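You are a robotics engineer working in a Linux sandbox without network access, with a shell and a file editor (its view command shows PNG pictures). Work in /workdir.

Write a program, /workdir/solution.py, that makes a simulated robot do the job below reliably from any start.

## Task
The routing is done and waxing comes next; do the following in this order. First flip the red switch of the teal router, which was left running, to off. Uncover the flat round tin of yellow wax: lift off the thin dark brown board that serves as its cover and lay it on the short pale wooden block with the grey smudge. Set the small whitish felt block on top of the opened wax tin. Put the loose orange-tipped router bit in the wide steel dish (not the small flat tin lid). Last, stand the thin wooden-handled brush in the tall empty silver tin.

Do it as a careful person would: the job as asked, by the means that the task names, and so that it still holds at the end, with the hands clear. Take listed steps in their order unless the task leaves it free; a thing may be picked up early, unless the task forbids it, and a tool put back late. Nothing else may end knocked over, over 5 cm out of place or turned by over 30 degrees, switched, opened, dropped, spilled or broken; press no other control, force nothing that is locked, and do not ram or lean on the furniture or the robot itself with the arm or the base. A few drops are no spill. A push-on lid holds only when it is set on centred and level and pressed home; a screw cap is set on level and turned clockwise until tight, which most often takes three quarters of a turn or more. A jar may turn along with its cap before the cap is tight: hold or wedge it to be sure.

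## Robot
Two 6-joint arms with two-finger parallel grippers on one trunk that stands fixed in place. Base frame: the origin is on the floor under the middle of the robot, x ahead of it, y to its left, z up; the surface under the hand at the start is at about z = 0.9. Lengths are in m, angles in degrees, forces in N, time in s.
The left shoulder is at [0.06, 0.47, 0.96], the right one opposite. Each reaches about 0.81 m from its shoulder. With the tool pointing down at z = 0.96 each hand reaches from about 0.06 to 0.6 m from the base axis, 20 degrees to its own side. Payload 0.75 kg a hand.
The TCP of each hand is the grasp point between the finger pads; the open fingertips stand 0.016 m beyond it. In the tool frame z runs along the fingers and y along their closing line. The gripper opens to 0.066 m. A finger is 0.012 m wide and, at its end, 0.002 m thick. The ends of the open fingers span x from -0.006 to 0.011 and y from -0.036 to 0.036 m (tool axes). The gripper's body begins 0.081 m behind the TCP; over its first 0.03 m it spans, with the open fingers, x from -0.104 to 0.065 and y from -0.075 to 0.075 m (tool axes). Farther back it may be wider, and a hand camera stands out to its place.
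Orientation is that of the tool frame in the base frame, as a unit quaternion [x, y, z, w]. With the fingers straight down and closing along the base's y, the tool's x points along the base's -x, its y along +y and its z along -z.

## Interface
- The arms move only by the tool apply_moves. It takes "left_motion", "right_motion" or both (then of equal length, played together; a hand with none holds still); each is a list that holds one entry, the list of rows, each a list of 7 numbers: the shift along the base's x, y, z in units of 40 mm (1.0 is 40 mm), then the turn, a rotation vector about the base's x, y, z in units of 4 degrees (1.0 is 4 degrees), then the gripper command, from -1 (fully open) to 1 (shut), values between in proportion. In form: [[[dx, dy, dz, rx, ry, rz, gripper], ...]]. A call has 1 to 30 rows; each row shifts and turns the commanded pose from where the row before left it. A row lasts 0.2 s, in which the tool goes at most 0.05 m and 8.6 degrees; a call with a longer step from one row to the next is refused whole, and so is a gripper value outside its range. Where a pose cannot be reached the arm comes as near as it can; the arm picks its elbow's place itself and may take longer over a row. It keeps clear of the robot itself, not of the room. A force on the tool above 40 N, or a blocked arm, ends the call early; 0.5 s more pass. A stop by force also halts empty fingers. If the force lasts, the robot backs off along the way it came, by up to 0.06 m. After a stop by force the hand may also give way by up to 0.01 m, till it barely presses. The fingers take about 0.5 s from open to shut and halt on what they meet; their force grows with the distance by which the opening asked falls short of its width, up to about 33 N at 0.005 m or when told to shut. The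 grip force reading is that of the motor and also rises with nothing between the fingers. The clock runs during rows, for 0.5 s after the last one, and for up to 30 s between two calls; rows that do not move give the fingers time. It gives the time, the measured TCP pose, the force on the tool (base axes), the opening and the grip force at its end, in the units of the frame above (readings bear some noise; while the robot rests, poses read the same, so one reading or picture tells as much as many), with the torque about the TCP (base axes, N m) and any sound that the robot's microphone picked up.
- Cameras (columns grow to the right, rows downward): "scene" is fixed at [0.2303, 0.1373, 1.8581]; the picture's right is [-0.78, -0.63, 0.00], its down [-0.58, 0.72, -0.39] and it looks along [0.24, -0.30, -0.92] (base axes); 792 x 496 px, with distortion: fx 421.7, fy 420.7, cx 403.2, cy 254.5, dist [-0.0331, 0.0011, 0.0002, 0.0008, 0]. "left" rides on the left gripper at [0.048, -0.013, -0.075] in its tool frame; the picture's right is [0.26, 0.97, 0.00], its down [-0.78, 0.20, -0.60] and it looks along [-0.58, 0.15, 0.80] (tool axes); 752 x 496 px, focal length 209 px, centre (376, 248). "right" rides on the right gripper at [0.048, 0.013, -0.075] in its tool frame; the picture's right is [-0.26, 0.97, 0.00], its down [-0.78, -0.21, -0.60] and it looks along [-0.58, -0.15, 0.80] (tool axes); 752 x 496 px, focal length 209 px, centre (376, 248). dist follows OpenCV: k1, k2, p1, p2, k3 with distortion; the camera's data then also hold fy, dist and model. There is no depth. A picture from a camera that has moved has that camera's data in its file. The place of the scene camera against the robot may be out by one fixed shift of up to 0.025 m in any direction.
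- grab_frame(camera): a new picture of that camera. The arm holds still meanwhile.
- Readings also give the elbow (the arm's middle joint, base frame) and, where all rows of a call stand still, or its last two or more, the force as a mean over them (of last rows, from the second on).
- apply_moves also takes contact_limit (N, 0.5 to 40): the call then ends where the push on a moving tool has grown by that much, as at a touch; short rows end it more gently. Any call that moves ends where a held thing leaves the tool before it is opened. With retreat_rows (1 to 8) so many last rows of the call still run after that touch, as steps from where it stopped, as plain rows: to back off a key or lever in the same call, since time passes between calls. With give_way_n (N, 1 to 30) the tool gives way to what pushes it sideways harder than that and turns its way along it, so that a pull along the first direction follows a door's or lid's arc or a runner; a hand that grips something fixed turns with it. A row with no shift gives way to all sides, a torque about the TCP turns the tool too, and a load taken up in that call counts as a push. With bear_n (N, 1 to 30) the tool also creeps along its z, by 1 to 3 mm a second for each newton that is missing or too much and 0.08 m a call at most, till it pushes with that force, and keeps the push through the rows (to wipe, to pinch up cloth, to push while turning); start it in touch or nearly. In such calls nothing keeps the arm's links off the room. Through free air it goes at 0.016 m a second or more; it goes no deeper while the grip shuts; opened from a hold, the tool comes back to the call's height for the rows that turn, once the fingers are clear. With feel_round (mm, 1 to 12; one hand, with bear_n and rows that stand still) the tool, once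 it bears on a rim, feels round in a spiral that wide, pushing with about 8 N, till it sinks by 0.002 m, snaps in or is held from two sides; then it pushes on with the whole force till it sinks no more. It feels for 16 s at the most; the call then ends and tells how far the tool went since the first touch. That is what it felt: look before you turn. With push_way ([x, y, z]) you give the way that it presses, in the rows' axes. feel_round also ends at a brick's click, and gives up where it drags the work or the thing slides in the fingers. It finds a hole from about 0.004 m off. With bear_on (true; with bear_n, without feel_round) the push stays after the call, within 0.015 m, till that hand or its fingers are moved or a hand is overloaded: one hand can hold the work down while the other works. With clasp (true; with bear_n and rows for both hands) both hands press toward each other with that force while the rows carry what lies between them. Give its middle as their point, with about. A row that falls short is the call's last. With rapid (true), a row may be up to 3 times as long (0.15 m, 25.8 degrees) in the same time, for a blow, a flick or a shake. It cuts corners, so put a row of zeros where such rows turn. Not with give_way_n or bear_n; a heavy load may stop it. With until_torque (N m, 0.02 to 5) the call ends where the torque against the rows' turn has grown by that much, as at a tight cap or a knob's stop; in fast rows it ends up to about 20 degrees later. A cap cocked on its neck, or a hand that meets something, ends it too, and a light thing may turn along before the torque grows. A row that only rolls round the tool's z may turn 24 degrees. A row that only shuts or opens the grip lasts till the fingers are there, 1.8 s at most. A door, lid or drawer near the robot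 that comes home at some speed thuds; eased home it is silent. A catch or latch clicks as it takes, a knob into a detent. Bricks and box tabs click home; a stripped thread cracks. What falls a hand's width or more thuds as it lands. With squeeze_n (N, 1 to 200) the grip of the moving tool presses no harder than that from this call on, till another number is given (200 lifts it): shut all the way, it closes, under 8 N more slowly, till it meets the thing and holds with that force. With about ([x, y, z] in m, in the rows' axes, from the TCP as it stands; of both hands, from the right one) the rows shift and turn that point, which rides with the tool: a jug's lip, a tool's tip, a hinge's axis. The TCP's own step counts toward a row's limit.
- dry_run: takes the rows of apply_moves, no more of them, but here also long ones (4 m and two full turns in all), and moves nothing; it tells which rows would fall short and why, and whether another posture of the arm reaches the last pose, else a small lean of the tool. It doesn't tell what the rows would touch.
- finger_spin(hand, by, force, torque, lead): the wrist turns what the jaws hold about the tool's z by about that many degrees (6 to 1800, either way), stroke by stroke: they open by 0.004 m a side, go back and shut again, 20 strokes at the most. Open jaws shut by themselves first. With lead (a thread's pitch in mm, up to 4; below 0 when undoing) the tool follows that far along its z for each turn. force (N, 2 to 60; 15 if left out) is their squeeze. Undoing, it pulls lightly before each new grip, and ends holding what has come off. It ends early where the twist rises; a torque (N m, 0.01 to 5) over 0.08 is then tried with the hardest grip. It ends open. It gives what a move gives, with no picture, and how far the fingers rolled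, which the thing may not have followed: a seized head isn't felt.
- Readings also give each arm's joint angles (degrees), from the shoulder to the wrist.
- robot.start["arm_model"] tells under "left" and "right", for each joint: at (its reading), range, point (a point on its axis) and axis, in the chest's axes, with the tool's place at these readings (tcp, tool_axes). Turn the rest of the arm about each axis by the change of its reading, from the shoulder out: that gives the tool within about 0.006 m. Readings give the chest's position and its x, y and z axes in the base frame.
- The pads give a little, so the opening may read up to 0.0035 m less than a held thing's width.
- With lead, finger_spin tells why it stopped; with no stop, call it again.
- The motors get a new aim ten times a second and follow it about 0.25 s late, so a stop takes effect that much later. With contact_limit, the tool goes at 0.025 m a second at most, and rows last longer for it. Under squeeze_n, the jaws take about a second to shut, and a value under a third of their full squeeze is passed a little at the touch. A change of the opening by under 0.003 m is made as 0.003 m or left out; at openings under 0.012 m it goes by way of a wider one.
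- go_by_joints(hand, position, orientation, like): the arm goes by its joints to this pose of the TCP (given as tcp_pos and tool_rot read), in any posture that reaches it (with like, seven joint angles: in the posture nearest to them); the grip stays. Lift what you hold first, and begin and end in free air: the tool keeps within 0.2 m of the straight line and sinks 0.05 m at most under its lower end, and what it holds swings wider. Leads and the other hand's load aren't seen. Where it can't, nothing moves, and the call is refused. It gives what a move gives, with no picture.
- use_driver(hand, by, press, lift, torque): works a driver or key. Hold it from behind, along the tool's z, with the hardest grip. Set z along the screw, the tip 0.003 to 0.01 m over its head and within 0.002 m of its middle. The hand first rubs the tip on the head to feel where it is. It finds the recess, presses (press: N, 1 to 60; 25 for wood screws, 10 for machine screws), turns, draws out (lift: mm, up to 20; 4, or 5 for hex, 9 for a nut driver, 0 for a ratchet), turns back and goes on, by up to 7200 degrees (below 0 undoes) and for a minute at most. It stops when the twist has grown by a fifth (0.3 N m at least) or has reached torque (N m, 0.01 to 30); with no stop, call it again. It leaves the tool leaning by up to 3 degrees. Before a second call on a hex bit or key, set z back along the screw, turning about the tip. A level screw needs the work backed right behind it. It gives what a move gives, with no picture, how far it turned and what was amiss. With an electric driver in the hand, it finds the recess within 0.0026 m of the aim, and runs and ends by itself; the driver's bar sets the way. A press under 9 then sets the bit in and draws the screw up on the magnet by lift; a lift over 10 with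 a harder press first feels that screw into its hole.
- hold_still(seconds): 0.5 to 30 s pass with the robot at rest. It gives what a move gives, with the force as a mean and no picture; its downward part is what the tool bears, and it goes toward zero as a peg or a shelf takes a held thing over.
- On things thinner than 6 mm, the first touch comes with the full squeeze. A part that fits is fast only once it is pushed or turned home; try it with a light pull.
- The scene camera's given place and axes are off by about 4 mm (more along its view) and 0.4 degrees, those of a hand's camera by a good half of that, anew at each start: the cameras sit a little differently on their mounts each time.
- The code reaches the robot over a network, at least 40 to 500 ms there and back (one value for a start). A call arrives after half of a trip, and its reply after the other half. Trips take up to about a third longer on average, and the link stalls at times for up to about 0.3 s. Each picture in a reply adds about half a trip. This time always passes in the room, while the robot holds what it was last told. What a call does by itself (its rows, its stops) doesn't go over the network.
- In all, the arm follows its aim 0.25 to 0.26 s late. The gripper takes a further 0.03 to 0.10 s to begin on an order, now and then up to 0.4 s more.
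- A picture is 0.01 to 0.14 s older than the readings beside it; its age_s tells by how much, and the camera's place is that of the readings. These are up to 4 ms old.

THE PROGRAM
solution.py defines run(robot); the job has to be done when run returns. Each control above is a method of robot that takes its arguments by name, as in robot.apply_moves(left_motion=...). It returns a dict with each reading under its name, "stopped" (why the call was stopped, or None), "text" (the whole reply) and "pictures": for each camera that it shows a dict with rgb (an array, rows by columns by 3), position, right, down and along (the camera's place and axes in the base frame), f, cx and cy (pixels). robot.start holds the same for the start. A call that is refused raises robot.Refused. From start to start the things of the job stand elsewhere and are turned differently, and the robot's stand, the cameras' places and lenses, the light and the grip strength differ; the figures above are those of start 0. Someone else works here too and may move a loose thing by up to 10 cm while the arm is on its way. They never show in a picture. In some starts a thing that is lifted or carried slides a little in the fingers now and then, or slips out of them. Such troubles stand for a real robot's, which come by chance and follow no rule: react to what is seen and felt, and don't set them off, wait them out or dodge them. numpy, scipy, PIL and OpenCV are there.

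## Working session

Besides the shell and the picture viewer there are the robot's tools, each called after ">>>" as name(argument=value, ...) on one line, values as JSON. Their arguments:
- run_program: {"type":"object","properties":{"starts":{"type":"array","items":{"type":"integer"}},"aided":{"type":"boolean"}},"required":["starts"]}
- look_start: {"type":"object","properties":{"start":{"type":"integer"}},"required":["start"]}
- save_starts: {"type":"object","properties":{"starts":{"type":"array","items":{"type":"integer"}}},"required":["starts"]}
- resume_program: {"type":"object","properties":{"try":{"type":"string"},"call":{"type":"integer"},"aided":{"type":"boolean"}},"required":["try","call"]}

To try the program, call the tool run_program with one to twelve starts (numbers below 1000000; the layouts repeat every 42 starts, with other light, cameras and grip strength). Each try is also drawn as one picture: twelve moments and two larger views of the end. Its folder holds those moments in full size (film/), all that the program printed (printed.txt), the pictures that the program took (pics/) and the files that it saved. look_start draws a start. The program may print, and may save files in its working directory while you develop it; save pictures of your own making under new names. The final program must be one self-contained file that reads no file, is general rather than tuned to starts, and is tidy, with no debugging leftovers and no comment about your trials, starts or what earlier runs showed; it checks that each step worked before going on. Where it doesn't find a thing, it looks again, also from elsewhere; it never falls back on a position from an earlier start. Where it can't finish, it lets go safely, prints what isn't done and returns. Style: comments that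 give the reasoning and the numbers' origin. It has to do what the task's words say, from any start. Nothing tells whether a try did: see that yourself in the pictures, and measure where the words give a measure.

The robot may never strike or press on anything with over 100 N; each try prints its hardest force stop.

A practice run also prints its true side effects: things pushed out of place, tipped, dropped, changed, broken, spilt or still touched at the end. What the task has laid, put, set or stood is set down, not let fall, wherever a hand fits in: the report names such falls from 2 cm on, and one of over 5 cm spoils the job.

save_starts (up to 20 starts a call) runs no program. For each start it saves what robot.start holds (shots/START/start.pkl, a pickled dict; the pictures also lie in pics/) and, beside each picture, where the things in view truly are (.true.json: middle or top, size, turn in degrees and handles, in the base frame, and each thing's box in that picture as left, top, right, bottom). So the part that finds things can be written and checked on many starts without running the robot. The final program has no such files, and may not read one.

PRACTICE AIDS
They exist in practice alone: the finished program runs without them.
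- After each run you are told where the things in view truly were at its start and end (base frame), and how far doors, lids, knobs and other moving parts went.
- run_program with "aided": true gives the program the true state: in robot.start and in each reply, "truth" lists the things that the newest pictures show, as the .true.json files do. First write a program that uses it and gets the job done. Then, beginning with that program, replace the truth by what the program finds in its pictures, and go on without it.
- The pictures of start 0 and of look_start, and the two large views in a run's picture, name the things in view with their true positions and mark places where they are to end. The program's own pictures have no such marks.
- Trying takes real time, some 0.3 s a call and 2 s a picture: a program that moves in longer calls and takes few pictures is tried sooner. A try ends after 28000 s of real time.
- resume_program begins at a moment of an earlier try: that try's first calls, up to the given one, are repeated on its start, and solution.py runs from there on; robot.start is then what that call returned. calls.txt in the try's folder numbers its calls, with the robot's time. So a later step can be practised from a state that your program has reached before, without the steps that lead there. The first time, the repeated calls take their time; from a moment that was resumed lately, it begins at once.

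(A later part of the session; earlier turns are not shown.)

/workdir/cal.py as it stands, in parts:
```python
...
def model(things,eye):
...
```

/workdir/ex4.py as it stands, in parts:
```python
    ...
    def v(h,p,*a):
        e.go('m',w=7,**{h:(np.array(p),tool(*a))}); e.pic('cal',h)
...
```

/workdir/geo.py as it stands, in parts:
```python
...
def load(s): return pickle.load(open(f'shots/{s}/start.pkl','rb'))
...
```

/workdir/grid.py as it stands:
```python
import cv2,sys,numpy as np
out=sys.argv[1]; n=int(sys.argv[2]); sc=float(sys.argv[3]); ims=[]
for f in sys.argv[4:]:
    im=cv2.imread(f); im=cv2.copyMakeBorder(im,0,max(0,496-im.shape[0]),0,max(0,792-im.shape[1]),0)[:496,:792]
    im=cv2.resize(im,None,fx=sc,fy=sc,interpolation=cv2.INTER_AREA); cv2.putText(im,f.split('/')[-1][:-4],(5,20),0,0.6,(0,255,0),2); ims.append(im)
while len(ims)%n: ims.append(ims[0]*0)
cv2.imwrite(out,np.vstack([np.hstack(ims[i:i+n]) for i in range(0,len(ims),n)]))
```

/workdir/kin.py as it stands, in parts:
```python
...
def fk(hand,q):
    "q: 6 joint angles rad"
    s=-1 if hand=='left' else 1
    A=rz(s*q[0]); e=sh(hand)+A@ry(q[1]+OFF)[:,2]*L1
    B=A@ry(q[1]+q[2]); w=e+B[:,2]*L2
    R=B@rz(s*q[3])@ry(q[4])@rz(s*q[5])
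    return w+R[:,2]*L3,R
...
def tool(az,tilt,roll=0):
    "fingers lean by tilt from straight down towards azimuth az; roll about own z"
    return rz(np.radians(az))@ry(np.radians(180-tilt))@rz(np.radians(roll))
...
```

View /workdir/v/g.png

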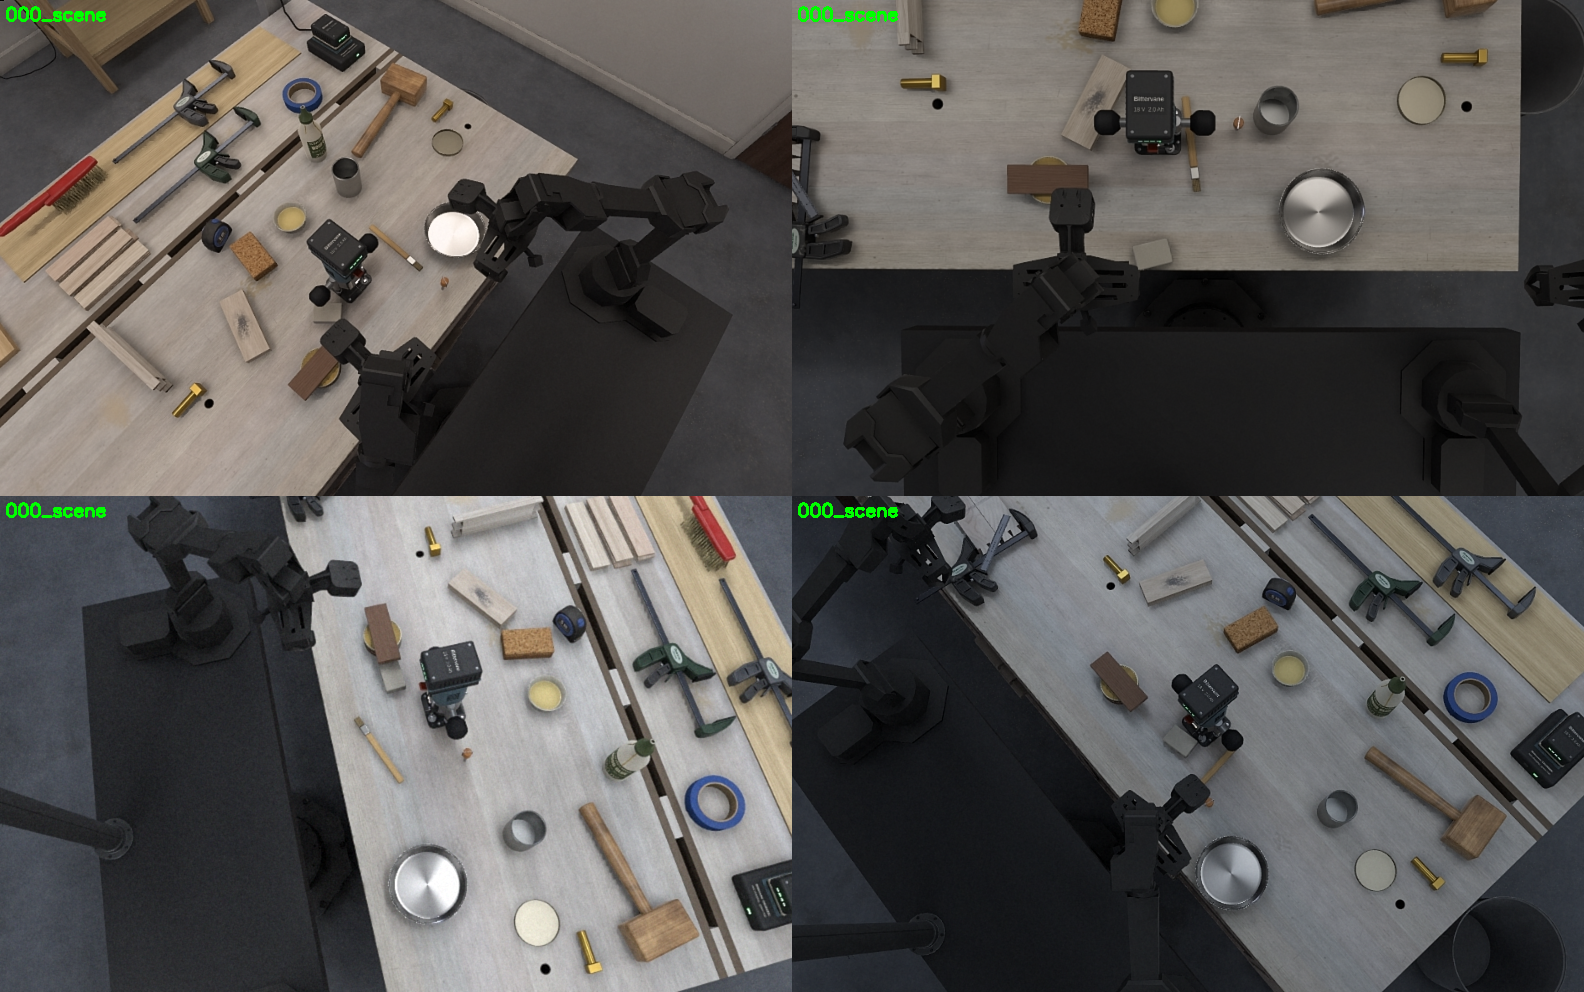

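```bash
cd /workdir; python3 - <<'E'
import json,numpy as np
names=['plunge router','walnut scrap','maple offcut','hard felt block','widest router bit','steel parts dish','glue brush','brush tin']
print(names)
for s in range(40):
    D={}
    for c in ('left','right','scene'):
        for x in json.load(open(f'shots/{s}/pics/000_{c}.true.json'))['things']: D[x['name']]=x
    o=f'{s:2d}'
    for n in names:
        x=D.get(n)
        o+=' | '+('%.2f %5.2f'%tuple(x['centre'][:2])+(' %4d'%x['yaw'] if n in('maple offcut','hard felt block','glue brush','walnut scrap') else '') if x else '   None    ')
    print(o)
E
python3 grid.py v/g.png 3 0.66 runs/006_start2/pics/0{04,06,09,11,14,16,18,21,23,26,28,31}_right.png
```

```text
['plunge router', 'walnut scrap', 'maple offcut', 'hard felt block', 'widest router bit', 'steel parts dish', 'glue brush', 'brush tin']
 0 | 0.55 -0.05 | 0.46  0.14  -90 | 0.66  0.18  -21 | 0.53  0.04 -141 | 0.36 -0.18 | 0.43 -0.30 | 0.52 -0.19  176 | 0.73 -0.25
 1 | 0.55  0.00 | 0.46  0.19  -90 | 0.71  0.30  150 | 0.43  0.03 -134 | 0.47 -0.06 | 0.38 -0.24 | 0.33  0.01  -99 | 0.63 -0.31
 2 | 0.55 -0.05 | 0.46  0.14  -90 | 0.60  0.23  -45 | 0.56  0.07  115 | 0.37 -0.18 | 0.44 -0.32 | 0.38 -0.05  -90 | 0.72 -0.22
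 3 | 0.55 -0.05 | 0.46  0.14  -90 | 0.60  0.22   75 | 0.47 -0.02   70 | 0.42 -0.14 | 0.44 -0.34 | 0.34 -0.07   88 | 0.63 -0.20
 4 | 0.60  0.05 | 0.51  0.24  -90 | 0.64  0.21 -100 | 0.52  0.06   99 | 0.42 -0.07 | 0.46 -0.29 | 0.43  0.10  -73 | 0.68 -0.25
 5 | 0.50 -0.05 | 0.41  0.14  -90 | 0.53  0.19  -84 | 0.38 -0.01    2 | 0.44 -0.24 | 0.38 -0.36 | 0.36 -0.10 -152 | 0.53 -0.23
 6 | 0.55  0.00 | 0.46  0.19  -90 | 0.58  0.21 -113 | 0.42  0.01    4 | 0.49 -0.13 | 0.44 -0.36 | 0.35 -0.09 -143 | 0.60 -0.33
 7 | 0.55 -0.05 | 0.46  0.14  -90 | 0.59  0.28  176 | 0.45 -0.05 -176 | 0.40 -0.20 | 0.46 -0.33 | 0.32 -0.13   91 | 0.62 -0.34
 8 | 0.50 -0.05 | 0.41  0.14  -90 | 0.57  0.22  164 | 0.31  0.10   33 | 0.41 -0.07 | 0.42 -0.36 | 0.32 -0.13   86 | 0.64 -0.23
 9 | 0.55  0.00 | 0.46  0.19  -90 | 0.64  0.28  -48 | 0.39  0.08   16 | 0.47 -0.01 | 0.43 -0.35 | 0.39 -0.08  -70 | 0.65 -0.21
10 | 0.50  0.00 | 0.41  0.19  -90 | 0.54  0.13   95 | 0.28  0.01 -100 | 0.34 -0.08 | 0.52 -0.28 | 0.28 -0.13   79 | 0.70 -0.20
11 | 0.55  0.00 | 0.46  0.19  -90 | 0.70  0.24   44 | 0.47  0.03  174 | 0.47 -0.11 | 0.36 -0.31 | 0.37 -0.05  -18 | 0.57 -0.31
12 | 0.55  0.00 | 0.46  0.19  -90 | 0.67  0.29  -27 | 0.45 -0.01  -41 | 0.45 -0.15 | 0.51 -0.33 | 0.34 -0.15  101 | 0.69 -0.21
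13 | 0.55  0.10 | 0.46  0.29  -90 | 0.60  0.21  -27 | 0.33  0.11  104 | 0.56 -0.04 | 0.41 -0.19 | 0.53  0.04 -173 | 0.58 -0.10
14 | 0.55  0.00 | 0.46  0.19  -90 | 0.57  0.20   74 | 0.34  0.08   97 | 0.51 -0.20 | 0.40 -0.25 | 0.36 -0.08  -33 | 0.61 -0.28
15 | 0.55  0.00 | 0.46  0.19  -90 | 0.58  0.21  121 | 0.43 -0.06   84 | 0.42 -0.14 | 0.53 -0.34 | 0.39 -0.26   99 | 0.72 -0.19
16 | 0.50  0.05 | 0.41  0.24  -90 | 0.55  0.26 -169 | 0.38  0.13    7 | 0.52 -0.09 | 0.39 -0.23 | 0.33 -0.03 -113 | 0.62 -0.05
17 | 0.60 -0.05 | 0.51  0.14  -90 | 0.70  0.24 -150 | 0.59  0.04  -16 | 0.48 -0.10 | 0.42 -0.35 | 0.40 -0.08  101 | 0.67 -0.28
18 | 0.55  0.00 | 0.46  0.19  -90 | 0.68  0.24  118 | 0.55  0.16  165 | 0.42 -0.12 | 0.42 -0.34 | 0.39  0.02   28 | 0.70 -0.19
19 | 0.60  0.05 | 0.51  0.24  -90 | 0.69  0.31  142 | 0.52  0.12  -77 | 0.42 -0.11 | 0.46 -0.23 | 0.40  0.04   70 | 0.69 -0.24
20 | 0.60  0.05 | 0.51  0.24  -90 | 0.69  0.33   85 | 0.38  0.20  -22 | 0.46 -0.09 | 0.47 -0.22 | 0.51  0.10 -120 | 0.69 -0.18
21 | 0.55  0.10 | 0.46  0.29  -90 | 0.71  0.34  123 | 0.46  0.19  -88 | 0.56 -0.03 | 0.42 -0.26 | 0.39  0.04  111 | 0.63 -0.20
22 | 0.55 -0.05 | 0.46  0.14  -90 | 0.65  0.17  -15 | 0.50  0.03   56 | 0.54 -0.22 | 0.44 -0.35 | 0.38 -0.07 -178 | 0.61 -0.33
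23 | 0.55  0.00 | 0.46  0.19  -90 | 0.66  0.22  -21 | 0.36  0.15 -127 | 0.35 -0.10 | 0.46 -0.39 | 0.43 -0.03  -28 | 0.69 -0.18
24 | 0.50  0.00 | 0.41  0.19  -90 | 0.54  0.31    4 | 0.32  0.15 -129 | 0.30 -0.21 | 0.33 -0.36 | 0.36 -0.05 -150 | 0.61 -0.13
25 | 0.55  0.10 | 0.46  0.29  -90 | 0.63  0.30   64 | 0.47  0.07 -179 | 0.51 -0.15 | 0.38 -0.24 | 0.35  0.03  -64 | 0.58 -0.06
26 | 0.55 -0.05 | 0.46  0.14  -90 | 0.72  0.25  161 | 0.48 -0.05  102 | 0.43 -0.19 | 0.37 -0.33 | 0.49 -0.14 -173 | 0.63 -0.38
27 | 0.55  0.00 | 0.46  0.19  -90 | 0.68  0.26    6 | 0.49  0.08  -67 | 0.53 -0.14 | 0.46 -0.27 | 0.32 -0.01  -97 | 0.66 -0.27
28 | 0.55  0.00 | 0.46  0.19  -90 | 0.72  0.29   30 | 0.47  0.00   26 | 0.53 -0.15 | 0.40 -0.37 | 0.36 -0.17  132 | 0.63 -0.17
29 | 0.50  0.05 | 0.41  0.24  -90 | 0.65  0.32 -171 | 0.42  0.07  -57 | 0.49 -0.08 | 0.37 -0.25 | 0.26 -0.03   91 | 0.60 -0.19
30 | 0.60  0.05 | 0.51  0.24  -90 | 0.72  0.28  172 | 0.56  0.14   77 | 0.55 -0.07 | 0.48 -0.29 | 0.44  0.04    5 | 0.69 -0.15
31 | 0.55  0.00 | 0.46  0.19  -90 | 0.63  0.28  129 | 0.47  0.05  -35 | 0.56 -0.14 | 0.44 -0.29 | 0.35  0.06 -115 | 0.65 -0.17
32 | 0.55  0.00 | 0.46  0.19  -90 | 0.73  0.25   33 | 0.35  0.07   56 | 0.42 -0.13 | 0.47 -0.25 | 0.34 -0.26   77 | 0.63 -0.26
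33 | 0.50  0.00 | 0.41  0.19  -90 | 0.53  0.29 -179 | 0.32  0.10   61 | 0.50 -0.20 | 0.47 -0.33 | 0.28 -0.22   94 | 0.64 -0.17
34 |    None     | 0.46  0.29  -90 | 0.72  0.42  -68 | 0.56  0.23  172 | 0.53 -0.06 | 0.44 -0.20 | 0.35  0.10  -76 | 0.67 -0.18
35 | 0.55  0.00 | 0.46  0.19  -90 | 0.63  0.26   74 | 0.48  0.06 -172 | 0.56 -0.13 | 0.39 -0.28 | 0.44 -0.06  -70 | 0.59 -0.29
36 |    None     | 0.46  0.29  -90 | 0.62  0.37   52 | 0.46  0.04 -124 | 0.40 -0.06 | 0.41 -0.19 | 0.35  0.16 -120 | 0.63 -0.10
37 | 0.55  0.00 | 0.46  0.19  -90 | 0.63  0.23  -30 | 0.47  0.08  169 | 0.51 -0.13 | 0.44 -0.34 | 0.34  0.03 -118 | 0.72 -0.15
38 | 0.60  0.05 | 0.51  0.24  -90 | 0.65  0.32  123 | 0.50  0.03 -111 | 0.50 -0.07 | 0.48 -0.29 | 0.38 -0.09   63 | 0.67 -0.22
39 | 0.55  0.05 | 0.46  0.24  -90 | 0.58  0.23   86 | 0.46  0.05  -75 | 0.48 -0.04 | 0.44 -0.24 | 0.32 -0.02  -77 | 0.68 -0.13
```

View /workdir/v/g.png

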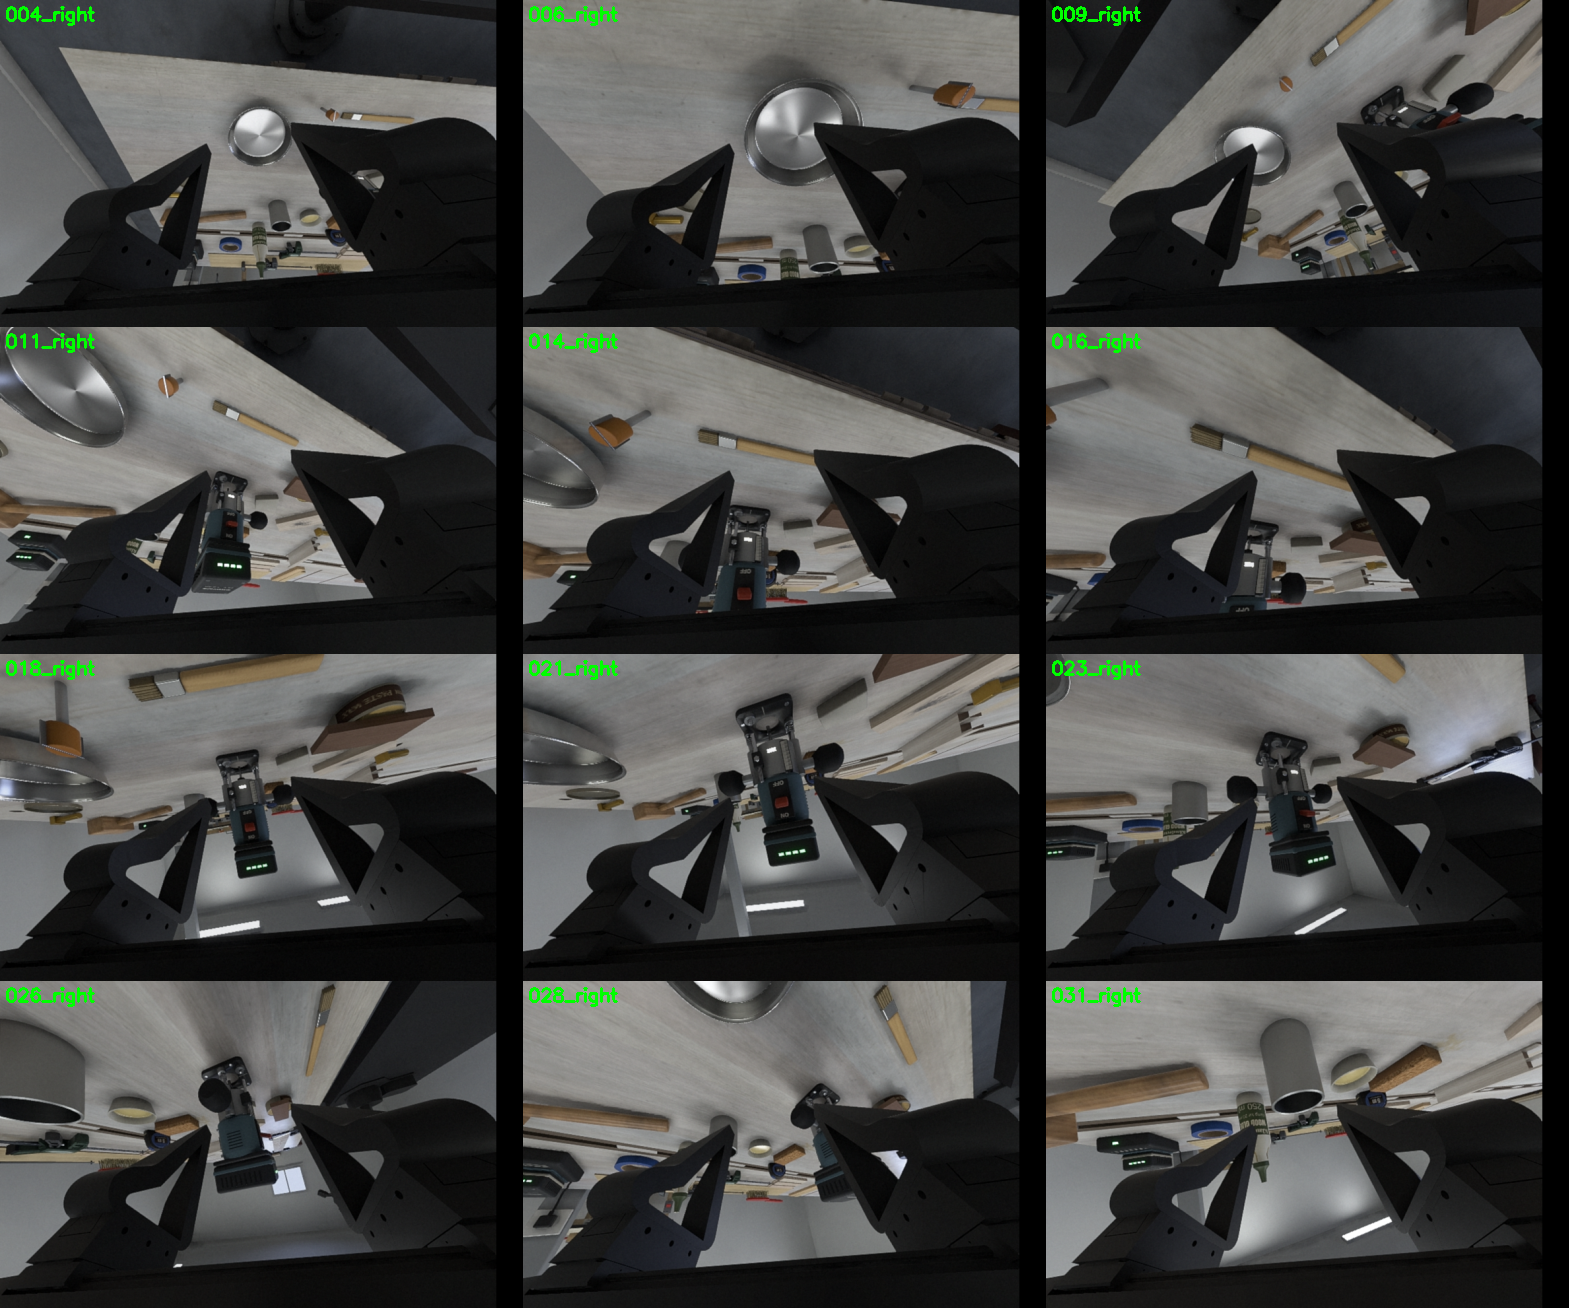

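```bash
cd /workdir; python3 - <<'E'
from geo import *
from kin import *
np.set_printoptions(precision=3,suppress=True,linewidth=200)
for s in range(40):
    d=load(s); print(s,d['chest position'],d['left_tcp_pos'],d['right_tcp_pos'],d['left_joint angles'][4:6],d['right_joint angles'][4:6])
d=load(0); print({k:(v if k!='rgb' else v.shape) for k,v in d['pictures']['left'].items()}); print(d.keys()); print(d['text'][:1500])
E
python3 - <<'E'
import cv2,numpy as np
a=cv2.imread('/workdir/runs/006_start2/pics/021_right.png')[40:340,270:520]; b=cv2.imread('/workdir/runs/006_start2/pics/023_right.png')[100:400,240:490]; c=cv2.imread('/workdir/runs/006_start2/pics/026_right.png')[80:380,230:480]
im=np.hstack([a,b,c])[::-1,::-1]; im=(255*(im/255.)**0.6).astype(np.uint8); cv2.imwrite('/workdir/v/g.png',cv2.resize(im,None,fx=2.2,fy=2.2,interpolation=cv2.INTER_CUBIC))
E
```

```text
0 [-0.0001, -0.0, 0.96] [0.279, 0.0849, 1.1698] [0.2929, -0.1994, 1.1723] [0.0, 123.6] [-0.1, 113.7]
1 [-0.0002, 0.0, 0.96] [0.2581, 0.1331, 1.1716] [0.2554, -0.1378, 1.1712] [0.0, 116.7] [0.0, 116.1]
2 [-0.0001, -0.0001, 0.96] [0.3008, 0.4702, 1.1689] [0.2637, -0.1223, 1.1713] [0.0, 110.8] [0.0, 118.3]
3 [0.0001, -0.0001, 0.96] [0.3008, 0.4699, 1.1667] [0.2641, -0.12, 1.1719] [-0.1, 110.6] [0.0, 118.7]
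4 [-0.0001, -0.0001, 0.9599] [0.2561, 0.6555, 1.1646] [0.2602, -0.1279, 1.1713] [-0.1, 110.7] [0.0, 117.2]
5 [0.0, 0.0, 0.96] [0.3006, 0.47, 1.1686] [0.2942, -0.1971, 1.1725] [0.0, 110.8] [0.1, 113.9]
6 [0.0001, 0.0001, 0.9599] [0.3002, 0.4698, 1.1699] [0.2572, -0.1346, 1.1718] [-0.1, 111.1] [0.1, 116.4]
7 [-0.0001, -0.0001, 0.9599] [0.3006, 0.4698, 1.1716] [0.3072, -0.1779, 1.172] [-0.1, 111.5] [-0.1, 115.7]
8 [0.0, -0.0001, 0.9601] [0.3009, 0.4696, 1.1676] [0.2995, -0.1897, 1.1719] [0.0, 110.7] [0.1, 114.4]
9 [0.0002, -0.0, 0.9599] [0.268, 0.1113, 1.1715] [0.2669, -0.1137, 1.1713] [0.1, 120.3] [0.1, 119.8]
10 [-0.0001, -0.0, 0.9602] [0.2689, 0.1108, 1.1718] [0.2639, -0.1206, 1.1712] [0.0, 120.5] [0.1, 118.5]
11 [0.0001, -0.0001, 0.96] [0.3008, 0.4702, 1.171] [0.2532, -0.1415, 1.1723] [-0.1, 111.3] [-0.1, 115.5]
12 [0.0001, -0.0001, 0.96] [0.3006, 0.4702, 1.1672] [0.2674, -0.1134, 1.1718] [0.1, 110.7] [0.0, 119.8]
13 [-0.0002, -0.0001, 0.96] [0.3046, 0.181, 1.1722] [0.3005, -0.4703, 1.1585] [0.1, 115.4] [-0.2, 108.9]
14 [-0.0001, -0.0002, 0.9599] [0.2724, 0.1014, 1.1712] [0.2564, -0.1358, 1.1714] [0.1, 122.6] [0.2, 116.3]
15 [0.0, -0.0002, 0.96] [0.2793, 0.0864, 1.1717] [0.2557, -0.1369, 1.1715] [0.0, 123.3] [-0.1, 116.0]
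16 [-0.0001, 0.0001, 0.9601] [0.3049, 0.1806, 1.1716] [0.2698, -0.1072, 1.1715] [0.2, 115.4] [0.0, 121.2]
17 [-0.0, 0.0, 0.96] [0.3003, 0.4704, 1.1675] [0.266, -0.1156, 1.172] [-0.1, 110.8] [0.0, 119.3]
18 [0.0, 0.0001, 0.96] [0.3003, 0.4701, 1.1717] [0.2596, -0.1306, 1.1713] [0.1, 111.5] [-0.1, 117.0]
19 [0.0, 0.0001, 0.9601] [0.2565, 0.1368, 1.1716] [0.2665, -0.1151, 1.1719] [0.0, 116.3] [0.0, 119.6]
20 [0.0, 0.0002, 0.96] [0.253, 0.142, 1.1714] [0.3007, -0.4703, 1.1584] [0.0, 115.6] [-0.1, 108.9]
21 [0.0001, -0.0001, 0.96] [0.3003, 0.1892, 1.1923] [0.3001, -0.4702, 1.1588] [0.0, 119.9] [0.0, 108.9]
22 [0.0001, -0.0, 0.9601] [0.3004, 0.4703, 1.17] [0.2922, -0.2013, 1.1724] [0.1, 111.1] [0.0, 113.5]
23 [-0.0001, -0.0001, 0.96] [0.2648, 0.1189, 1.171] [0.2528, -0.1426, 1.1718] [0.1, 118.8] [0.0, 115.6]
24 [-0.0001, 0.0001, 0.9601] [0.2653, 0.1191, 1.1719] [0.268, -0.1125, 1.1712] [0.0, 118.9] [0.0, 120.0]
25 [0.0001, -0.0, 0.9599] [0.307, 0.1789, 1.1714] [0.2695, -0.1074, 1.171] [-0.1, 115.6] [0.0, 120.9]
26 [0.0, -0.0, 0.9599] [0.3002, 0.47, 1.1675] [0.2862, -0.208, 1.1722] [0.0, 110.8] [0.2, 113.1]
27 [0.0, 0.0001, 0.96] [0.2725, 0.1009, 1.1708] [0.2673, -0.1137, 1.1715] [0.0, 122.9] [0.0, 119.9]
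28 [0.0, -0.0, 0.9599] [0.2674, 0.1131, 1.1712] [0.2943, -0.197, 1.172] [0.0, 120.0] [0.1, 113.9]
29 [0.0002, 0.0, 0.96] [0.2587, 0.1321, 1.1721] [0.275, -0.0919, 1.1709] [0.0, 116.8] [0.1, 125.6]
30 [-0.0002, -0.0, 0.96] [0.3065, 0.1786, 1.1716] [0.3006, -0.4697, 1.1582] [0.0, 115.7] [0.1, 109.0]
31 [0.0, -0.0001, 0.9598] [0.268, 0.1123, 1.1719] [0.2616, -0.126, 1.1713] [0.0, 120.1] [0.0, 117.7]
32 [-0.0, -0.0001, 0.9601] [0.3001, 0.4702, 1.1692] [0.2986, -0.1913, 1.1722] [0.0, 111.1] [0.0, 114.3]
33 [0.0002, -0.0001, 0.96] [0.2706, 0.1053, 1.1711] [0.2536, -0.1412, 1.1719] [0.1, 121.6] [0.1, 115.7]
34 [0.0, -0.0, 0.9601] [0.2253, 0.6831, 1.1652] [0.3003, -0.4701, 1.1585] [0.0, 111.0] [0.0, 109.0]
35 [-0.0001, 0.0, 0.9599] [0.265, 0.1187, 1.1713] [0.263, -0.1228, 1.1717] [0.1, 118.8] [0.1, 118.2]
36 [-0.0, -0.0001, 0.96] [0.2262, 0.6823, 1.1631] [0.3006, -0.47, 1.1587] [-0.1, 110.4] [0.0, 109.0]
37 [-0.0002, 0.0001, 0.9602] [0.2649, 0.1192, 1.1722] [0.2675, -0.1128, 1.1707] [0.0, 118.8] [0.1, 119.9]
38 [0.0001, 0.0001, 0.9601] [0.2591, 0.6515, 1.1625] [0.2552, -0.138, 1.1715] [-0.1, 110.4] [0.1, 116.1]
39 [-0.0002, -0.0001, 0.96] [0.2708, 0.1053, 1.1706] [0.3005, -0.4706, 1.1582] [0.0, 121.6] [-0.1, 108.9]
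{'position': array([0.231, 0.074, 1.245]), 'right': array([-0.254,  0.967, -0.024]), 'down': array([0.768, 0.217, 0.602]), 'along': array([ 0.587,  0.135, -0.798]), 'f': 209.4, 'cx': 376.0, 'cy': 248.0, 'age_s': 0.043, 'rgb': (496, 752, 3)}
dict_keys(['stopped', 'text', 't', 'left_tcp_pos', 'left_tool_rot', 'left_contact_force', 'left_wrist_torque', 'left_opening', 'left_grip_force', 'left_joint angles', 'left_elbow', 'right_tcp_pos', 'right_tool_rot', 'right_contact_force', 'right_wrist_torque', 'right_opening', 'right_grip_force', 'right_joint angles', 'right_elbow', 'chest position', 'chest axes', 'pictures', 'arm_model'])
t: 0.0
left_tcp_pos: [0.279, 0.0849, 1.1698]
left_tool_rot: [0.001, 1.0, -0.011, 0.006]
left_contact_force: [1.9, -2.6, 1.4]
left_wrist_torque: [-0.05, -0.12, 0.04]
left_opening: 0.0659
left_grip_force: 0.1
left_joint angles: [60.4, 27.7, 0.0, 27.4, 0.0, 123.6, 60.2]
left_elbow: [0.1551, 0.303, 1.1981]
right_tcp_pos: [0.2929, -0.1994, 1.1723]
right_tool_rot: [0.0, 1.0, -0.004, -0.003]
right_contact_force: [-0.8, -1.2, -0.8]
right_wrist_torque: [0.05, -0.07, -0.01]
right_opening: 0.0659
right_grip_force: 0.1
right_joint angles: [49.3, 4.5, 0.0, 62.3, -0.1, 113.7, 49.2]
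right_elbow: [0.114, -0.407, 1.254]
chest position: [-0.0001, -0.0, 0.96]
chest axes: [[1.0, -0.0002, 0.0], [0.0002, 1.0, 0.0], [0.0, 0.0, 1.0]]
```

View /workdir/v/g.png

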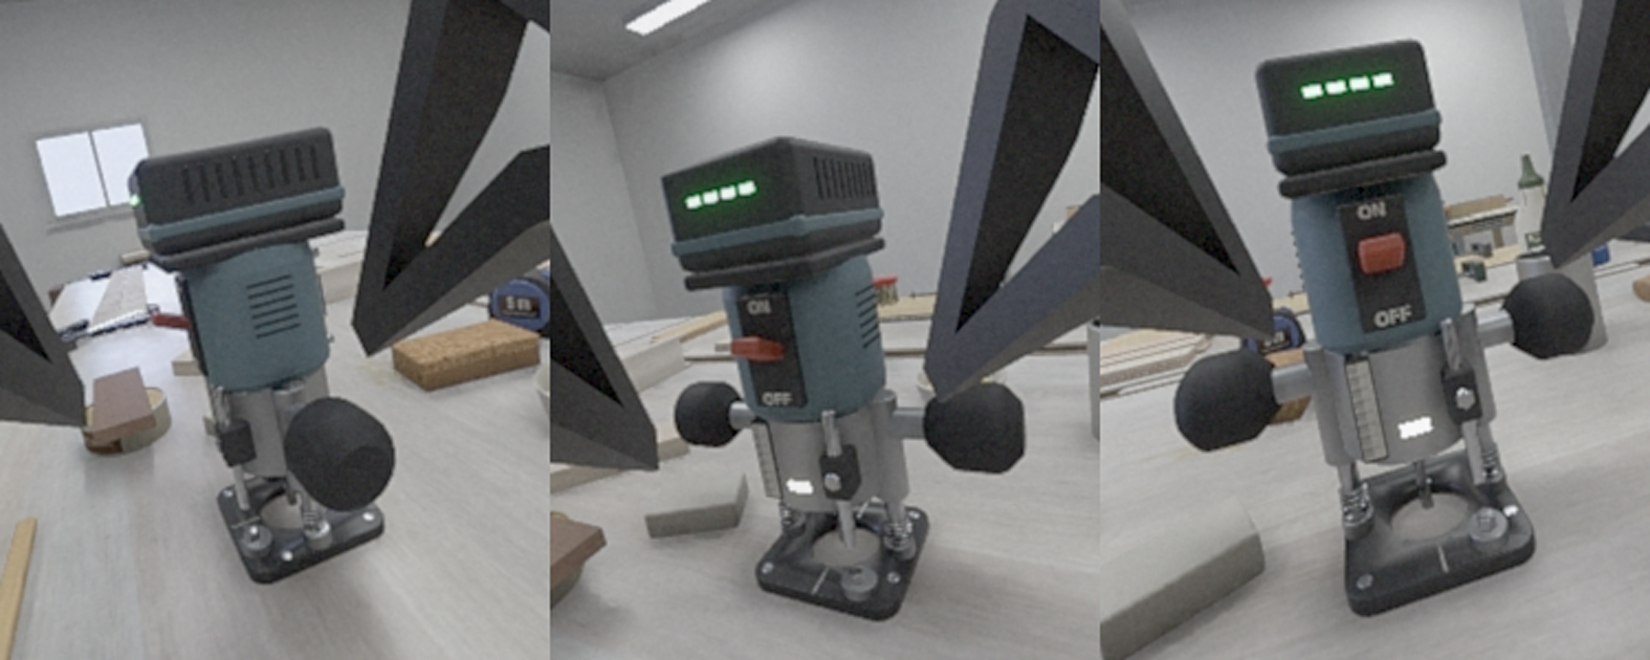

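```bash
mkdir -p /workdir/src; cd /workdir; cat > src/a_geometry.py <<'E'
"""Switch the router off, open the wax tin, and put felt, router bit and brush in their places.

Every thing is a rigid shape model. One Kalman filter (Belief) fits the models' edges to the
pictures, and so learns where the things are, how the cameras sit and how far the joints'
readings are off. The Planner tries many grasps, set-downs and ways against these models and
takes the one with the most room. Each step ends with a look, and is done again if it failed.
Lengths are in metres, angles in radians, poses are 4 x 4 matrices (or stacks of them).
"""
import itertools

import cv2
import numpy as np
from scipy.spatial import ConvexHull
from scipy.spatial.transform import Rotation

BENCH = 0.9             # height of the bench top, from the robot's description
DEG = np.pi / 180
inv = np.linalg.inv


# ---------------------------------------------------------------- poses

def shift(x=0.0, y=0.0, z=0.0):
    offset = np.stack(np.broadcast_arrays(x, y, z), -1)
    pose = np.tile(np.eye(4), offset.shape[:-1] + (1, 1))
    pose[..., :3, 3] = offset
    return pose


def turn(axis, angle):
    i, j = {'x': (1, 2), 'y': (2, 0), 'z': (0, 1)}[axis]
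    pose = np.tile(np.eye(4), np.shape(angle) + (1, 1))
    pose[..., i, i] = pose[..., j, j] = np.cos(angle)
    pose[..., j, i], pose[..., i, j] = np.sin(angle), -np.sin(angle)
    return pose


def pose_of(position, axes):
    pose = shift(*position)
    pose[:3, :3] = axes
    return pose


def nudge(six):
    """The pose made of a shift and a rotation vector."""
    return pose_of(six[:3], cv2.Rodrigues(np.array(six[3:], float))[0])


def step_between(a, b):
    """Shift and rotation vector, in base axes, that take pose a to pose b."""
    return np.r_[b[:3, 3] - a[:3, 3], Rotation.from_matrix(b[:3, :3] @ a[:3, :3].T).as_rotvec()]


def rotate(pose, vectors):
    return vectors @ np.swapaxes(pose[..., :3, :3], -1, -2)


def place(pose, points):
    return rotate(pose, points) + pose[..., None, :3, 3]


def length(vectors):
    return np.sqrt(np.einsum('...i,...i', vectors, vectors))


def unit(vectors):
    return vectors / (length(vectors)[..., None] + 1e-12)


def combinations(*choices):
    """Every combination of the choices, as one flat array per choice."""
    return [grid.ravel() for grid in np.meshgrid(*choices, indexing='ij')]


# ---------------------------------------------------------------- arm kinematics

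# Link lengths and the crank of the upper arm, worked out from robot.start["arm_model"].
UPPER_ARM, FOREARM, HAND, CRANK = 0.30585, 0.3, 0.1998, 11.227 * DEG
SIDES = {'left': -1, 'right': 1}        # the left arm's rolling joints count the other way
# The joints' ranges, less room for the readings' error. The elbow also stays short of straight
# and the wrist short of in line: there a small step of the tool asks for a large one of the joints.
LOWEST = np.array([-120, -95, 28, -160, 14, -166]) * DEG
HIGHEST = np.array([120, 64, 165, 160, 118, 166]) * DEG


def shoulder(side):
    return np.array([0.06, -0.47 * SIDES[side], 0.96])


def links(side, joints):
    """Poses of the upper arm, the forearm and the tool."""
    s, q = SIDES[side], np.moveaxis(joints, -1, 0)
    upper = shift(*shoulder(side)) @ turn('z', s * q[0]) @ turn('y', q[1] + CRANK)
    fore = upper @ shift(z=UPPER_ARM) @ turn('y', q[2] - CRANK)
    wrist = fore @ shift(z=FOREARM) @ turn('z', s * q[3]) @ turn('y', q[4]) @ turn('z', s * q[5])
    return upper, fore, wrist @ shift(z=HAND)


def tool_at(side, joints):
    return links(side, joints)[2]


def joints_for(side, tool):
    """Joints (elbow up, wrist bent forward) for a tool pose; too far comes out as a straight elbow."""
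    s = SIDES[side]
    wrist = tool[..., :3, 3] - HAND * tool[..., :3, 2] - shoulder(side)
    reach = np.clip(length(wrist), 0.05, UPPER_ARM + FOREARM - 1e-6)
    azimuth = np.arctan2(wrist[..., 1], wrist[..., 0])
    polar = np.arctan2(length(wrist[..., :2]), wrist[..., 2])
    upper = polar - np.arccos((UPPER_ARM ** 2 + reach ** 2 - FOREARM ** 2) / (2 * UPPER_ARM * reach))
    fore = polar + np.arccos((FOREARM ** 2 + reach ** 2 - UPPER_ARM ** 2) / (2 * FOREARM * reach))
    m = turn('y', -fore) @ turn('z', -azimuth) @ tool
    return np.stack([s * azimuth, upper - CRANK, fore - upper + CRANK,
                     s * np.arctan2(m[..., 1, 2], m[..., 0, 2]), np.arccos(np.clip(m[..., 2, 2], -1, 1)),
                     s * np.arctan2(m[..., 2, 1], -m[..., 2, 0])], -1)


def pointing(azimuth, tilt, roll=0.0):
    """Tool axes with the fingers leaning by tilt from straight down towards the azimuth."""
    return turn('z', azimuth) @ turn('y', np.pi - tilt) @ turn('z', roll)


E
cat > src/b_shapes.py <<'E'
# ---------------------------------------------------------------- shapes

class Solid:
    """A convex body, with sample points on its edges and faces.

    colour names its entry in COLOURS. outline tells which edges show in a picture: 'all', only the
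    'silhouette' (dark or rounded bodies), or None (a rough stand-in that only takes up room).
    A hollow solid is a cup, open at its top.
    """

    def __init__(self, corners, colour=None, outline=None, hollow=False):
        self.corners = corners = np.array(corners, float)
        self.colour, self.outline, self.hollow = colour, outline, hollow
        hull = ConvexHull(corners)
        self.planes = np.unique(hull.equations.round(7), axis=0)
        self.centre = (corners.min(0) + corners.max(0)) / 2
        self.radius = length(corners - self.centre).max()
        edges, faces = [], []
        for i, triangle in enumerate(hull.simplices):
            normal = hull.equations[i, :3]
            for k, j in enumerate(hull.neighbors[i]):
                a, b = corners[np.delete(triangle, k)]
                if j > i and normal @ hull.equations[j, :3] < 0.9999:
                    n = max(1, round(length(b - a) / 0.004))
                    edges += [[a + (b - a) * (t + 0.5) / n, unit(b - a), normal, hull.equations[j, :3]]
                              for t in range(n)]
            a, b, c = corners[triangle]
            n = int(max(length(b - a), length(c - a), length(c - b)) / 0.004) + 1
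            u, v = combinations(np.arange(n + 1) / n, np.arange(n + 1) / n)
            points = (a + np.outer(u, b - a) + np.outer(v, c - a))[u + v < 1.0001]
            faces.append(np.c_[points, np.tile(normal, (len(points), 1))])
        self.edges = np.array(edges)            # point, tangent, and the two faces' normals
        self.faces = np.vstack(faces)           # point and normal

    def skin(self, spacing):
        """Points on the surface about this far apart, corners first."""
        points = np.vstack([self.corners, self.edges[:, 0], self.faces[:, :3]])
        return points[np.unique(np.round(points / spacing), axis=0, return_index=True)[1]]

    def distance(self, points):
        """Distance to the surface, negative inside; near an edge it errs on the safe side."""
        beyond = points @ self.planes[:, :3].T + self.planes[:, 3]
        if not self.hollow:
            return beyond.max(-1)
        wall = beyond[..., np.abs(self.planes[:, 2]) < 0.9].max(-1)
        return np.hypot(wall, np.maximum(points[..., 2] - self.corners[:, 2].max(), 0)) - 0.002

    def hides(self, eye, points):
        """Which points have this body between them and the eye."""
        rays = points - eye
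        to_centre = self.centre - eye
        along = np.clip(rays @ to_centre / length(rays) ** 2, 0, 1)
        near = length(rays * along[:, None] - to_centre) < self.radius
        slope = rays[near] @ self.planes[:, :3].T + 1e-12
        at = -(self.planes[:, :3] @ eye + self.planes[:, 3]) / slope
        entry, leave = np.where(slope < 0, at, -np.inf), np.where(slope > 0, at, np.inf).min(1)
        end = 1 - 0.002 / length(rays[near])    # a point does not hide behind its own surface
        hidden = (entry.max(1) < np.minimum(leave, end)) & (leave > 0)
        if self.hollow:
            hidden &= (self.planes[entry.argmax(1), 2] < 0.9) | (leave < end)
        near[near] = hidden
        return near


def box(x, y, z, **kind):
    """A box from its spans; a single number is a span that far to both sides."""
    spans = [(-s, s) if np.isscalar(s) else s for s in (x, y, z)]
    return Solid(list(itertools.product(*spans)), **kind)


def lathe(profile, pose=np.eye(4), facets=24, **kind):
    """A body of revolution about z from its (radius, z) profile."""
    angles = np.arange(facets) * 2 * np.pi / facets
    rings = [np.c_[r * np.cos(angles), r * np.sin(angles), np.full(facets, z)] for r, z in profile]
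    return Solid(place(pose, np.vstack(rings)), **kind)


def knob(y):
    return lathe([(0.011, -0.02), (0.0205, -0.008), (0.0205, 0.008), (0.011, 0.02)],
                 shift(0, y, 0.085) @ turn('x', 90 * DEG), 12, colour='black', outline='silhouette')


def paddle(angle):
    """The router's switch: it swings 24 degrees up (on) or down (off) about a pivot in the housing."""
    corners = box((-0.022, 0), 0.008, 0.003).corners
    return Solid(place(shift(-0.036, 0, 0.135) @ turn('y', angle), corners), 'red', 'silhouette')


PADDLE_ON, PADDLE_OFF = paddle(24 * DEG), paddle(-24 * DEG)

# The things' sizes, measured in calibrated close-ups. The origin is in the middle of each thing;
# the router's is under its base, with x pointing away from the switch.
SHAPES = {
    'router': [box(0.05, 0.033, (0.176, 0.222), colour='black', outline='silhouette'),      # battery
               box(0.041, 0.041, (0, 0.008), outline='silhouette'),                         # base
               knob(0.08), knob(-0.08),
               box(0.008, 0.062, (0.077, 0.093)),                                           # knobs' stems
               box(0.034, 0.038, (0.008, 0.098)),                                           # posts, gearbox
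               lathe([(0.036, 0.09), (0.036, 0.168)], facets=12),                           # motor
               box(0.047, 0.032, (0.168, 0.176)),                                           # collar
               PADDLE_ON],
    'board': [box(0.07, 0.025, 0.006, colour='walnut', outline='all')],
    'wax tin': [lathe([(0.042, -0.015), (0.042, 0.015)], facets=32, colour='wax', outline='all')],
    'block': [box(0.08, 0.029, 0.01, colour='maple', outline='all')],
    'dish': [lathe([(0.066, -0.021), (0.074, 0.021)], facets=48, colour='steel', outline='all', hollow=True)],
    'tall tin': [lathe([(0.034, -0.0425), (0.034, 0.0425)], facets=32, colour='tin', outline='all', hollow=True)],
    'bit': [lathe([(0.009, 0.005), (0.009, 0.03)], facets=16, colour='orange', outline='silhouette'),
            lathe([(0.0032, -0.03), (0.0032, 0.005)], facets=8, outline='silhouette')],
    'brush': [box((-0.086, 0.041), 0.0062, 0.0035, colour='beech', outline='silhouette'),
              box((0.041, 0.063), 0.0072, 0.004, colour='steel', outline='silhouette'),
              box((0.063, 0.086), 0.007, 0.0035, colour='bristle', outline='silhouette')],
    'felt': [box(0.0325, 0.0225, 0.01, colour='felt', outline='all')],
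}
SKINS = {name: np.vstack([solid.skin(0.012) for solid in solids]) for name, solids in SHAPES.items()}

# The gripper in tool axes: the spans given in the robot's description, split up by what pictures show.
TIP, PAD_X, WIDEST = 0.016, 0.0025, 0.066       # fingertips' z, middle of the pads, full opening
PALM = [box(0.022, 0.075, (-0.1, -0.077)),                      # rail
        box((-0.062, 0.022), 0.024, (-0.135, -0.09)),           # motor
        box((-0.105, -0.06), 0.023, (-0.132, -0.085)),          # housing opposite the camera
        box(0.03, 0.03, (-0.23, -0.135))]                       # wrist
CAMERA_BODY = box((0.022, 0.065), 0.026, (-0.1, -0.074))
FINGERS = {s: Solid([(x, s * y, z) for xs, thick, z in [((-0.004, 0.009), 0.002, TIP), ((-0.027, 0.029), 0.028, -0.05),
                                                       ((-0.022, 0.022), 0.03, -0.077)]
                     for x in xs for y in (0, thick)]) for s in (-1, 1)}
LINKS = [lathe([(0.045, 0), (0.045, UPPER_ARM)], facets=8), lathe([(0.04, -0.03), (0.035, FOREARM)], facets=8)]
PALM_SKIN = np.vstack([solid.skin(0.022) for solid in PALM + [CAMERA_BODY]])
FINGER_SKINS = {s: solid.skin(0.011) for s, solid in FINGERS.items()}
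FOREARM_SKIN = LINKS[1].skin(0.04)


def gripper_skin(opening):
    return np.vstack([skin + [0, s * opening / 2, 0] for s, skin in FINGER_SKINS.items()] + [PALM_SKIN])


E
cat > build.py <<'E'
import sys,glob
parts=sorted(glob.glob('/workdir/src/[a-y]_*.py'))
src=''.join(open(p).read() for p in parts)
open('/workdir/sol.py','w').write(src)
mode=sys.argv[1] if len(sys.argv)>1 else ''
if mode=='dev': open('/workdir/solution.py','w').write(src+'\n\n'+open('/workdir/src/z_dev.py').read())
if mode=='final': open('/workdir/solution.py','w').write(src)
E
python3 build.py; time python3 -c "
from sol import *
print(len(gripper_skin(.06)),len(FOREARM_SKIN),{k:len(v) for k,v in SKINS.items()})
q=np.array([.5,.2,1,.3,1,.4]); print(joints_for('left',tool_at('left',q)))
import kin; print(kin.fk('left',q),tool_at('left',q))
for k,v in SHAPES.items(): print(k,[(len(s.planes),len(s.edges),len(s.faces)) for s in v])
"
```

```text
406 82 {'router': 1069, 'board': 87, 'wax tin': 126, 'block': 186, 'dish': 410, 'tall tin': 242, 'bit': 29, 'brush': 51, 'felt': 90}
[0.5 0.2 1.  0.3 1.  0.4]
(array([0.52445767, 0.15965032, 1.24031036]), array([[-0.76821911,  0.27449776,  0.57835143],
       [-0.1718217 ,  0.78185625, -0.59931469],
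       [-0.61669822, -0.55977833, -0.55347225]])) [[-0.76821911  0.27449776  0.57835143  0.52445767]
 [-0.1718217   0.78185625 -0.59931469  0.15965032]
 [-0.61669822 -0.55977833 -0.55347225  1.24031036]
 [ 0.          0.          0.          1.        ]]
router [(6, 212, 4736), (6, 168, 3884), (38, 240, 1920), (38, 240, 1920), (6, 156, 4600), (6, 232, 5356), (14, 360, 8946), (6, 168, 3844), (6, 44, 340)]
board [(6, 200, 6352)]
wax tin [(34, 384, 12328)]
block [(6, 236, 8184)]
dish [(50, 720, 42874)]
tall tin [(34, 800, 24160)]
bit [(18, 128, 1588), (10, 88, 952)]
brush [(6, 148, 4548), (6, 48, 340), (6, 48, 348)]
felt [(6, 128, 2104)]
real	0m0.555s
user	0m0.713s
sys	0m0.048s
```

```bash
cd /workdir; cat > fing.py <<'E'
import pickle,numpy as np,cv2
from sol import *
from scipy.optimize import least_squares
from geo import load
np.set_printoptions(precision=4,suppress=True,linewidth=200)
def mount(d,h):
    p=d['pictures'][h]; T=pose_of(d[h+'_tcp_pos'],Rotation.from_quat(d[h+'_tool_rot']).as_matrix())
    return inv(T)@pose_of(p['position'],Rotation.from_matrix(np.array([p['right'],p['down'],p['along']]).T).as_matrix())
D=[load(s) for s in range(40)]
M={h:np.mean([mount(d,h) for d in D],0) for h in SIDES}; print(M, np.std([mount(d,'left') for d in D],0))
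print([(d['pictures']['left']['f'],d['pictures']['right']['f'],d['pictures']['left']['cx']) for d in D[:10]])
def pr(C,f,X): c=place(inv(C),X); return c[:,:2]/c[:,2:]*f+[376,248]
f=D[13]['pictures']['right']['f']
# (point index, finger, opening, u, v)
obs=[(0,-1,.066,302.5,211.5),(0,1,.066,441.5,176),(1,-1,.066,311.3,229.5),(1,1,.066,442,197),(2,-1,.066,273.5,401),(2,1,.066,541,383),(3,-1,.066,158.5,282.5),(3,1,.066,620,178.5),
(4,-1,.066,245,429),(4,1,.066,572,405),(0,-1,.033,334.3,204),(0,1,.033,404,185.5),(1,-1,.033,340.7,222.5),(2,-1,.033,318,400),(3,-1,.033,215,268),(3,1,.033,520,198.5),(4,-1,.033,298,425),(4,1,.033,492,410)]
def res(v):
    C=M['right']@nudge(v[:6]); P=v[6:].reshape(-1,3)
    return np.r_[np.concatenate([pr(C,f,((P[i]+[0,o/2,0])*[1,s,1])[None])[0]-[u,w] for i,s,o,u,w in obs]),v[:3]/.002,v[3:6]/.004]
o=least_squares(res,np.r_[np.zeros(6),np.array([[.009,.002,.016],[-.004,0,.016],[-.027,0,-.05],[.02,.02,-.04],[-.02,0,-.06]]).ravel()]); print(o.x[:6],o.x[6:].reshape(-1,3),o.fun.round(1))
ims=[]
for h in SIDES:
    S=[]
    for d in D:
        p=d['pictures'][h]; k=209/p['f']; S.append(cv2.warpAffine(p['rgb'],np.array([[k,0,376*(1-k)],[0,k,248*(1-k)]]),(752,496)))
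    im=np.percentile(S,60,axis=0); im=(255*(im/255)**.5).astype(np.uint8)[:,:,::-1].copy(); im=cv2.resize(im,None,fx=2,fy=2)
    for s in(-1,1):
        for q in pr(M[h],209,FINGERS[s].edges[:,0]+[0,s*.033,0]): cv2.circle(im,tuple((q*2).astype(int).tolist()),2,(0,255,0),-1)
        for q in pr(M[h],209,(o.x[6:].reshape(-1,3)+[0,.033,0])*[1,s,1]): cv2.circle(im,tuple((q*2).astype(int).tolist()),4,(0,0,255),-1)
    ims.append(im[200:])
cv2.imwrite('v/g.png',np.vstack(ims))
E
python3 fing.py
```

```text
{'left': array([[ 0.2559, -0.7755, -0.5772,  0.0477],
       [ 0.9667,  0.2051,  0.1529, -0.0126],
       [-0.0002, -0.5971,  0.8022, -0.0754],
       [ 0.    ,  0.    ,  0.    ,  1.    ]]), 'right': array([[-0.2561, -0.7754, -0.5772,  0.0478],
       [ 0.9666, -0.2055, -0.1529,  0.0125],
       [-0.    , -0.5971,  0.8022, -0.0756],
       [ 0.    ,  0.    ,  0.    ,  1.    ]])} [[0.0012 0.0008 0.0011 0.0003]
 [0.0003 0.0012 0.001  0.0003]
 [0.001  0.0011 0.0009 0.0002]
 [0.     0.     0.     0.    ]]
[(209.4, 209.4, 376.0), (209.4, 209.4, 376.0), (209.4, 209.4, 376.0), (209.4, 209.4, 376.0), (209.4, 209.4, 376.0), (209.4, 209.4, 376.0), (209.4, 209.4, 376.0), (209.4, 209.4, 376.0), (209.4, 209.4, 376.0), (209.4, 209.4, 376.0)]
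[ 0.0012 -0.0003 -0.0002 -0.0027 -0.0098 -0.0039] [[ 0.013  -0.0004  0.0137]
 [ 0.0046 -0.0014  0.0106]
 [-0.0222  0.0069 -0.0519]
 [ 0.0238  0.0202 -0.0365]
 [-0.0144  0.0073 -0.0596]] [-0.1 -0.   0.8  0.1 -0.9 -0.4  1.2  0.8 -0.5  3.2  0.5 -2.9  0.6 -2.3 -2.5  0.4 -0.1 -0.8  1.6 -0.   0.6 -0.7 -0.2  0.4  1.7 -0.9  1.8  0.  -4.3  0.8  1.2  1.6  1.4 -0.7 -0.7  0.8  0.6 -0.1 -0.1
 -0.7 -2.4 -1. ]
```

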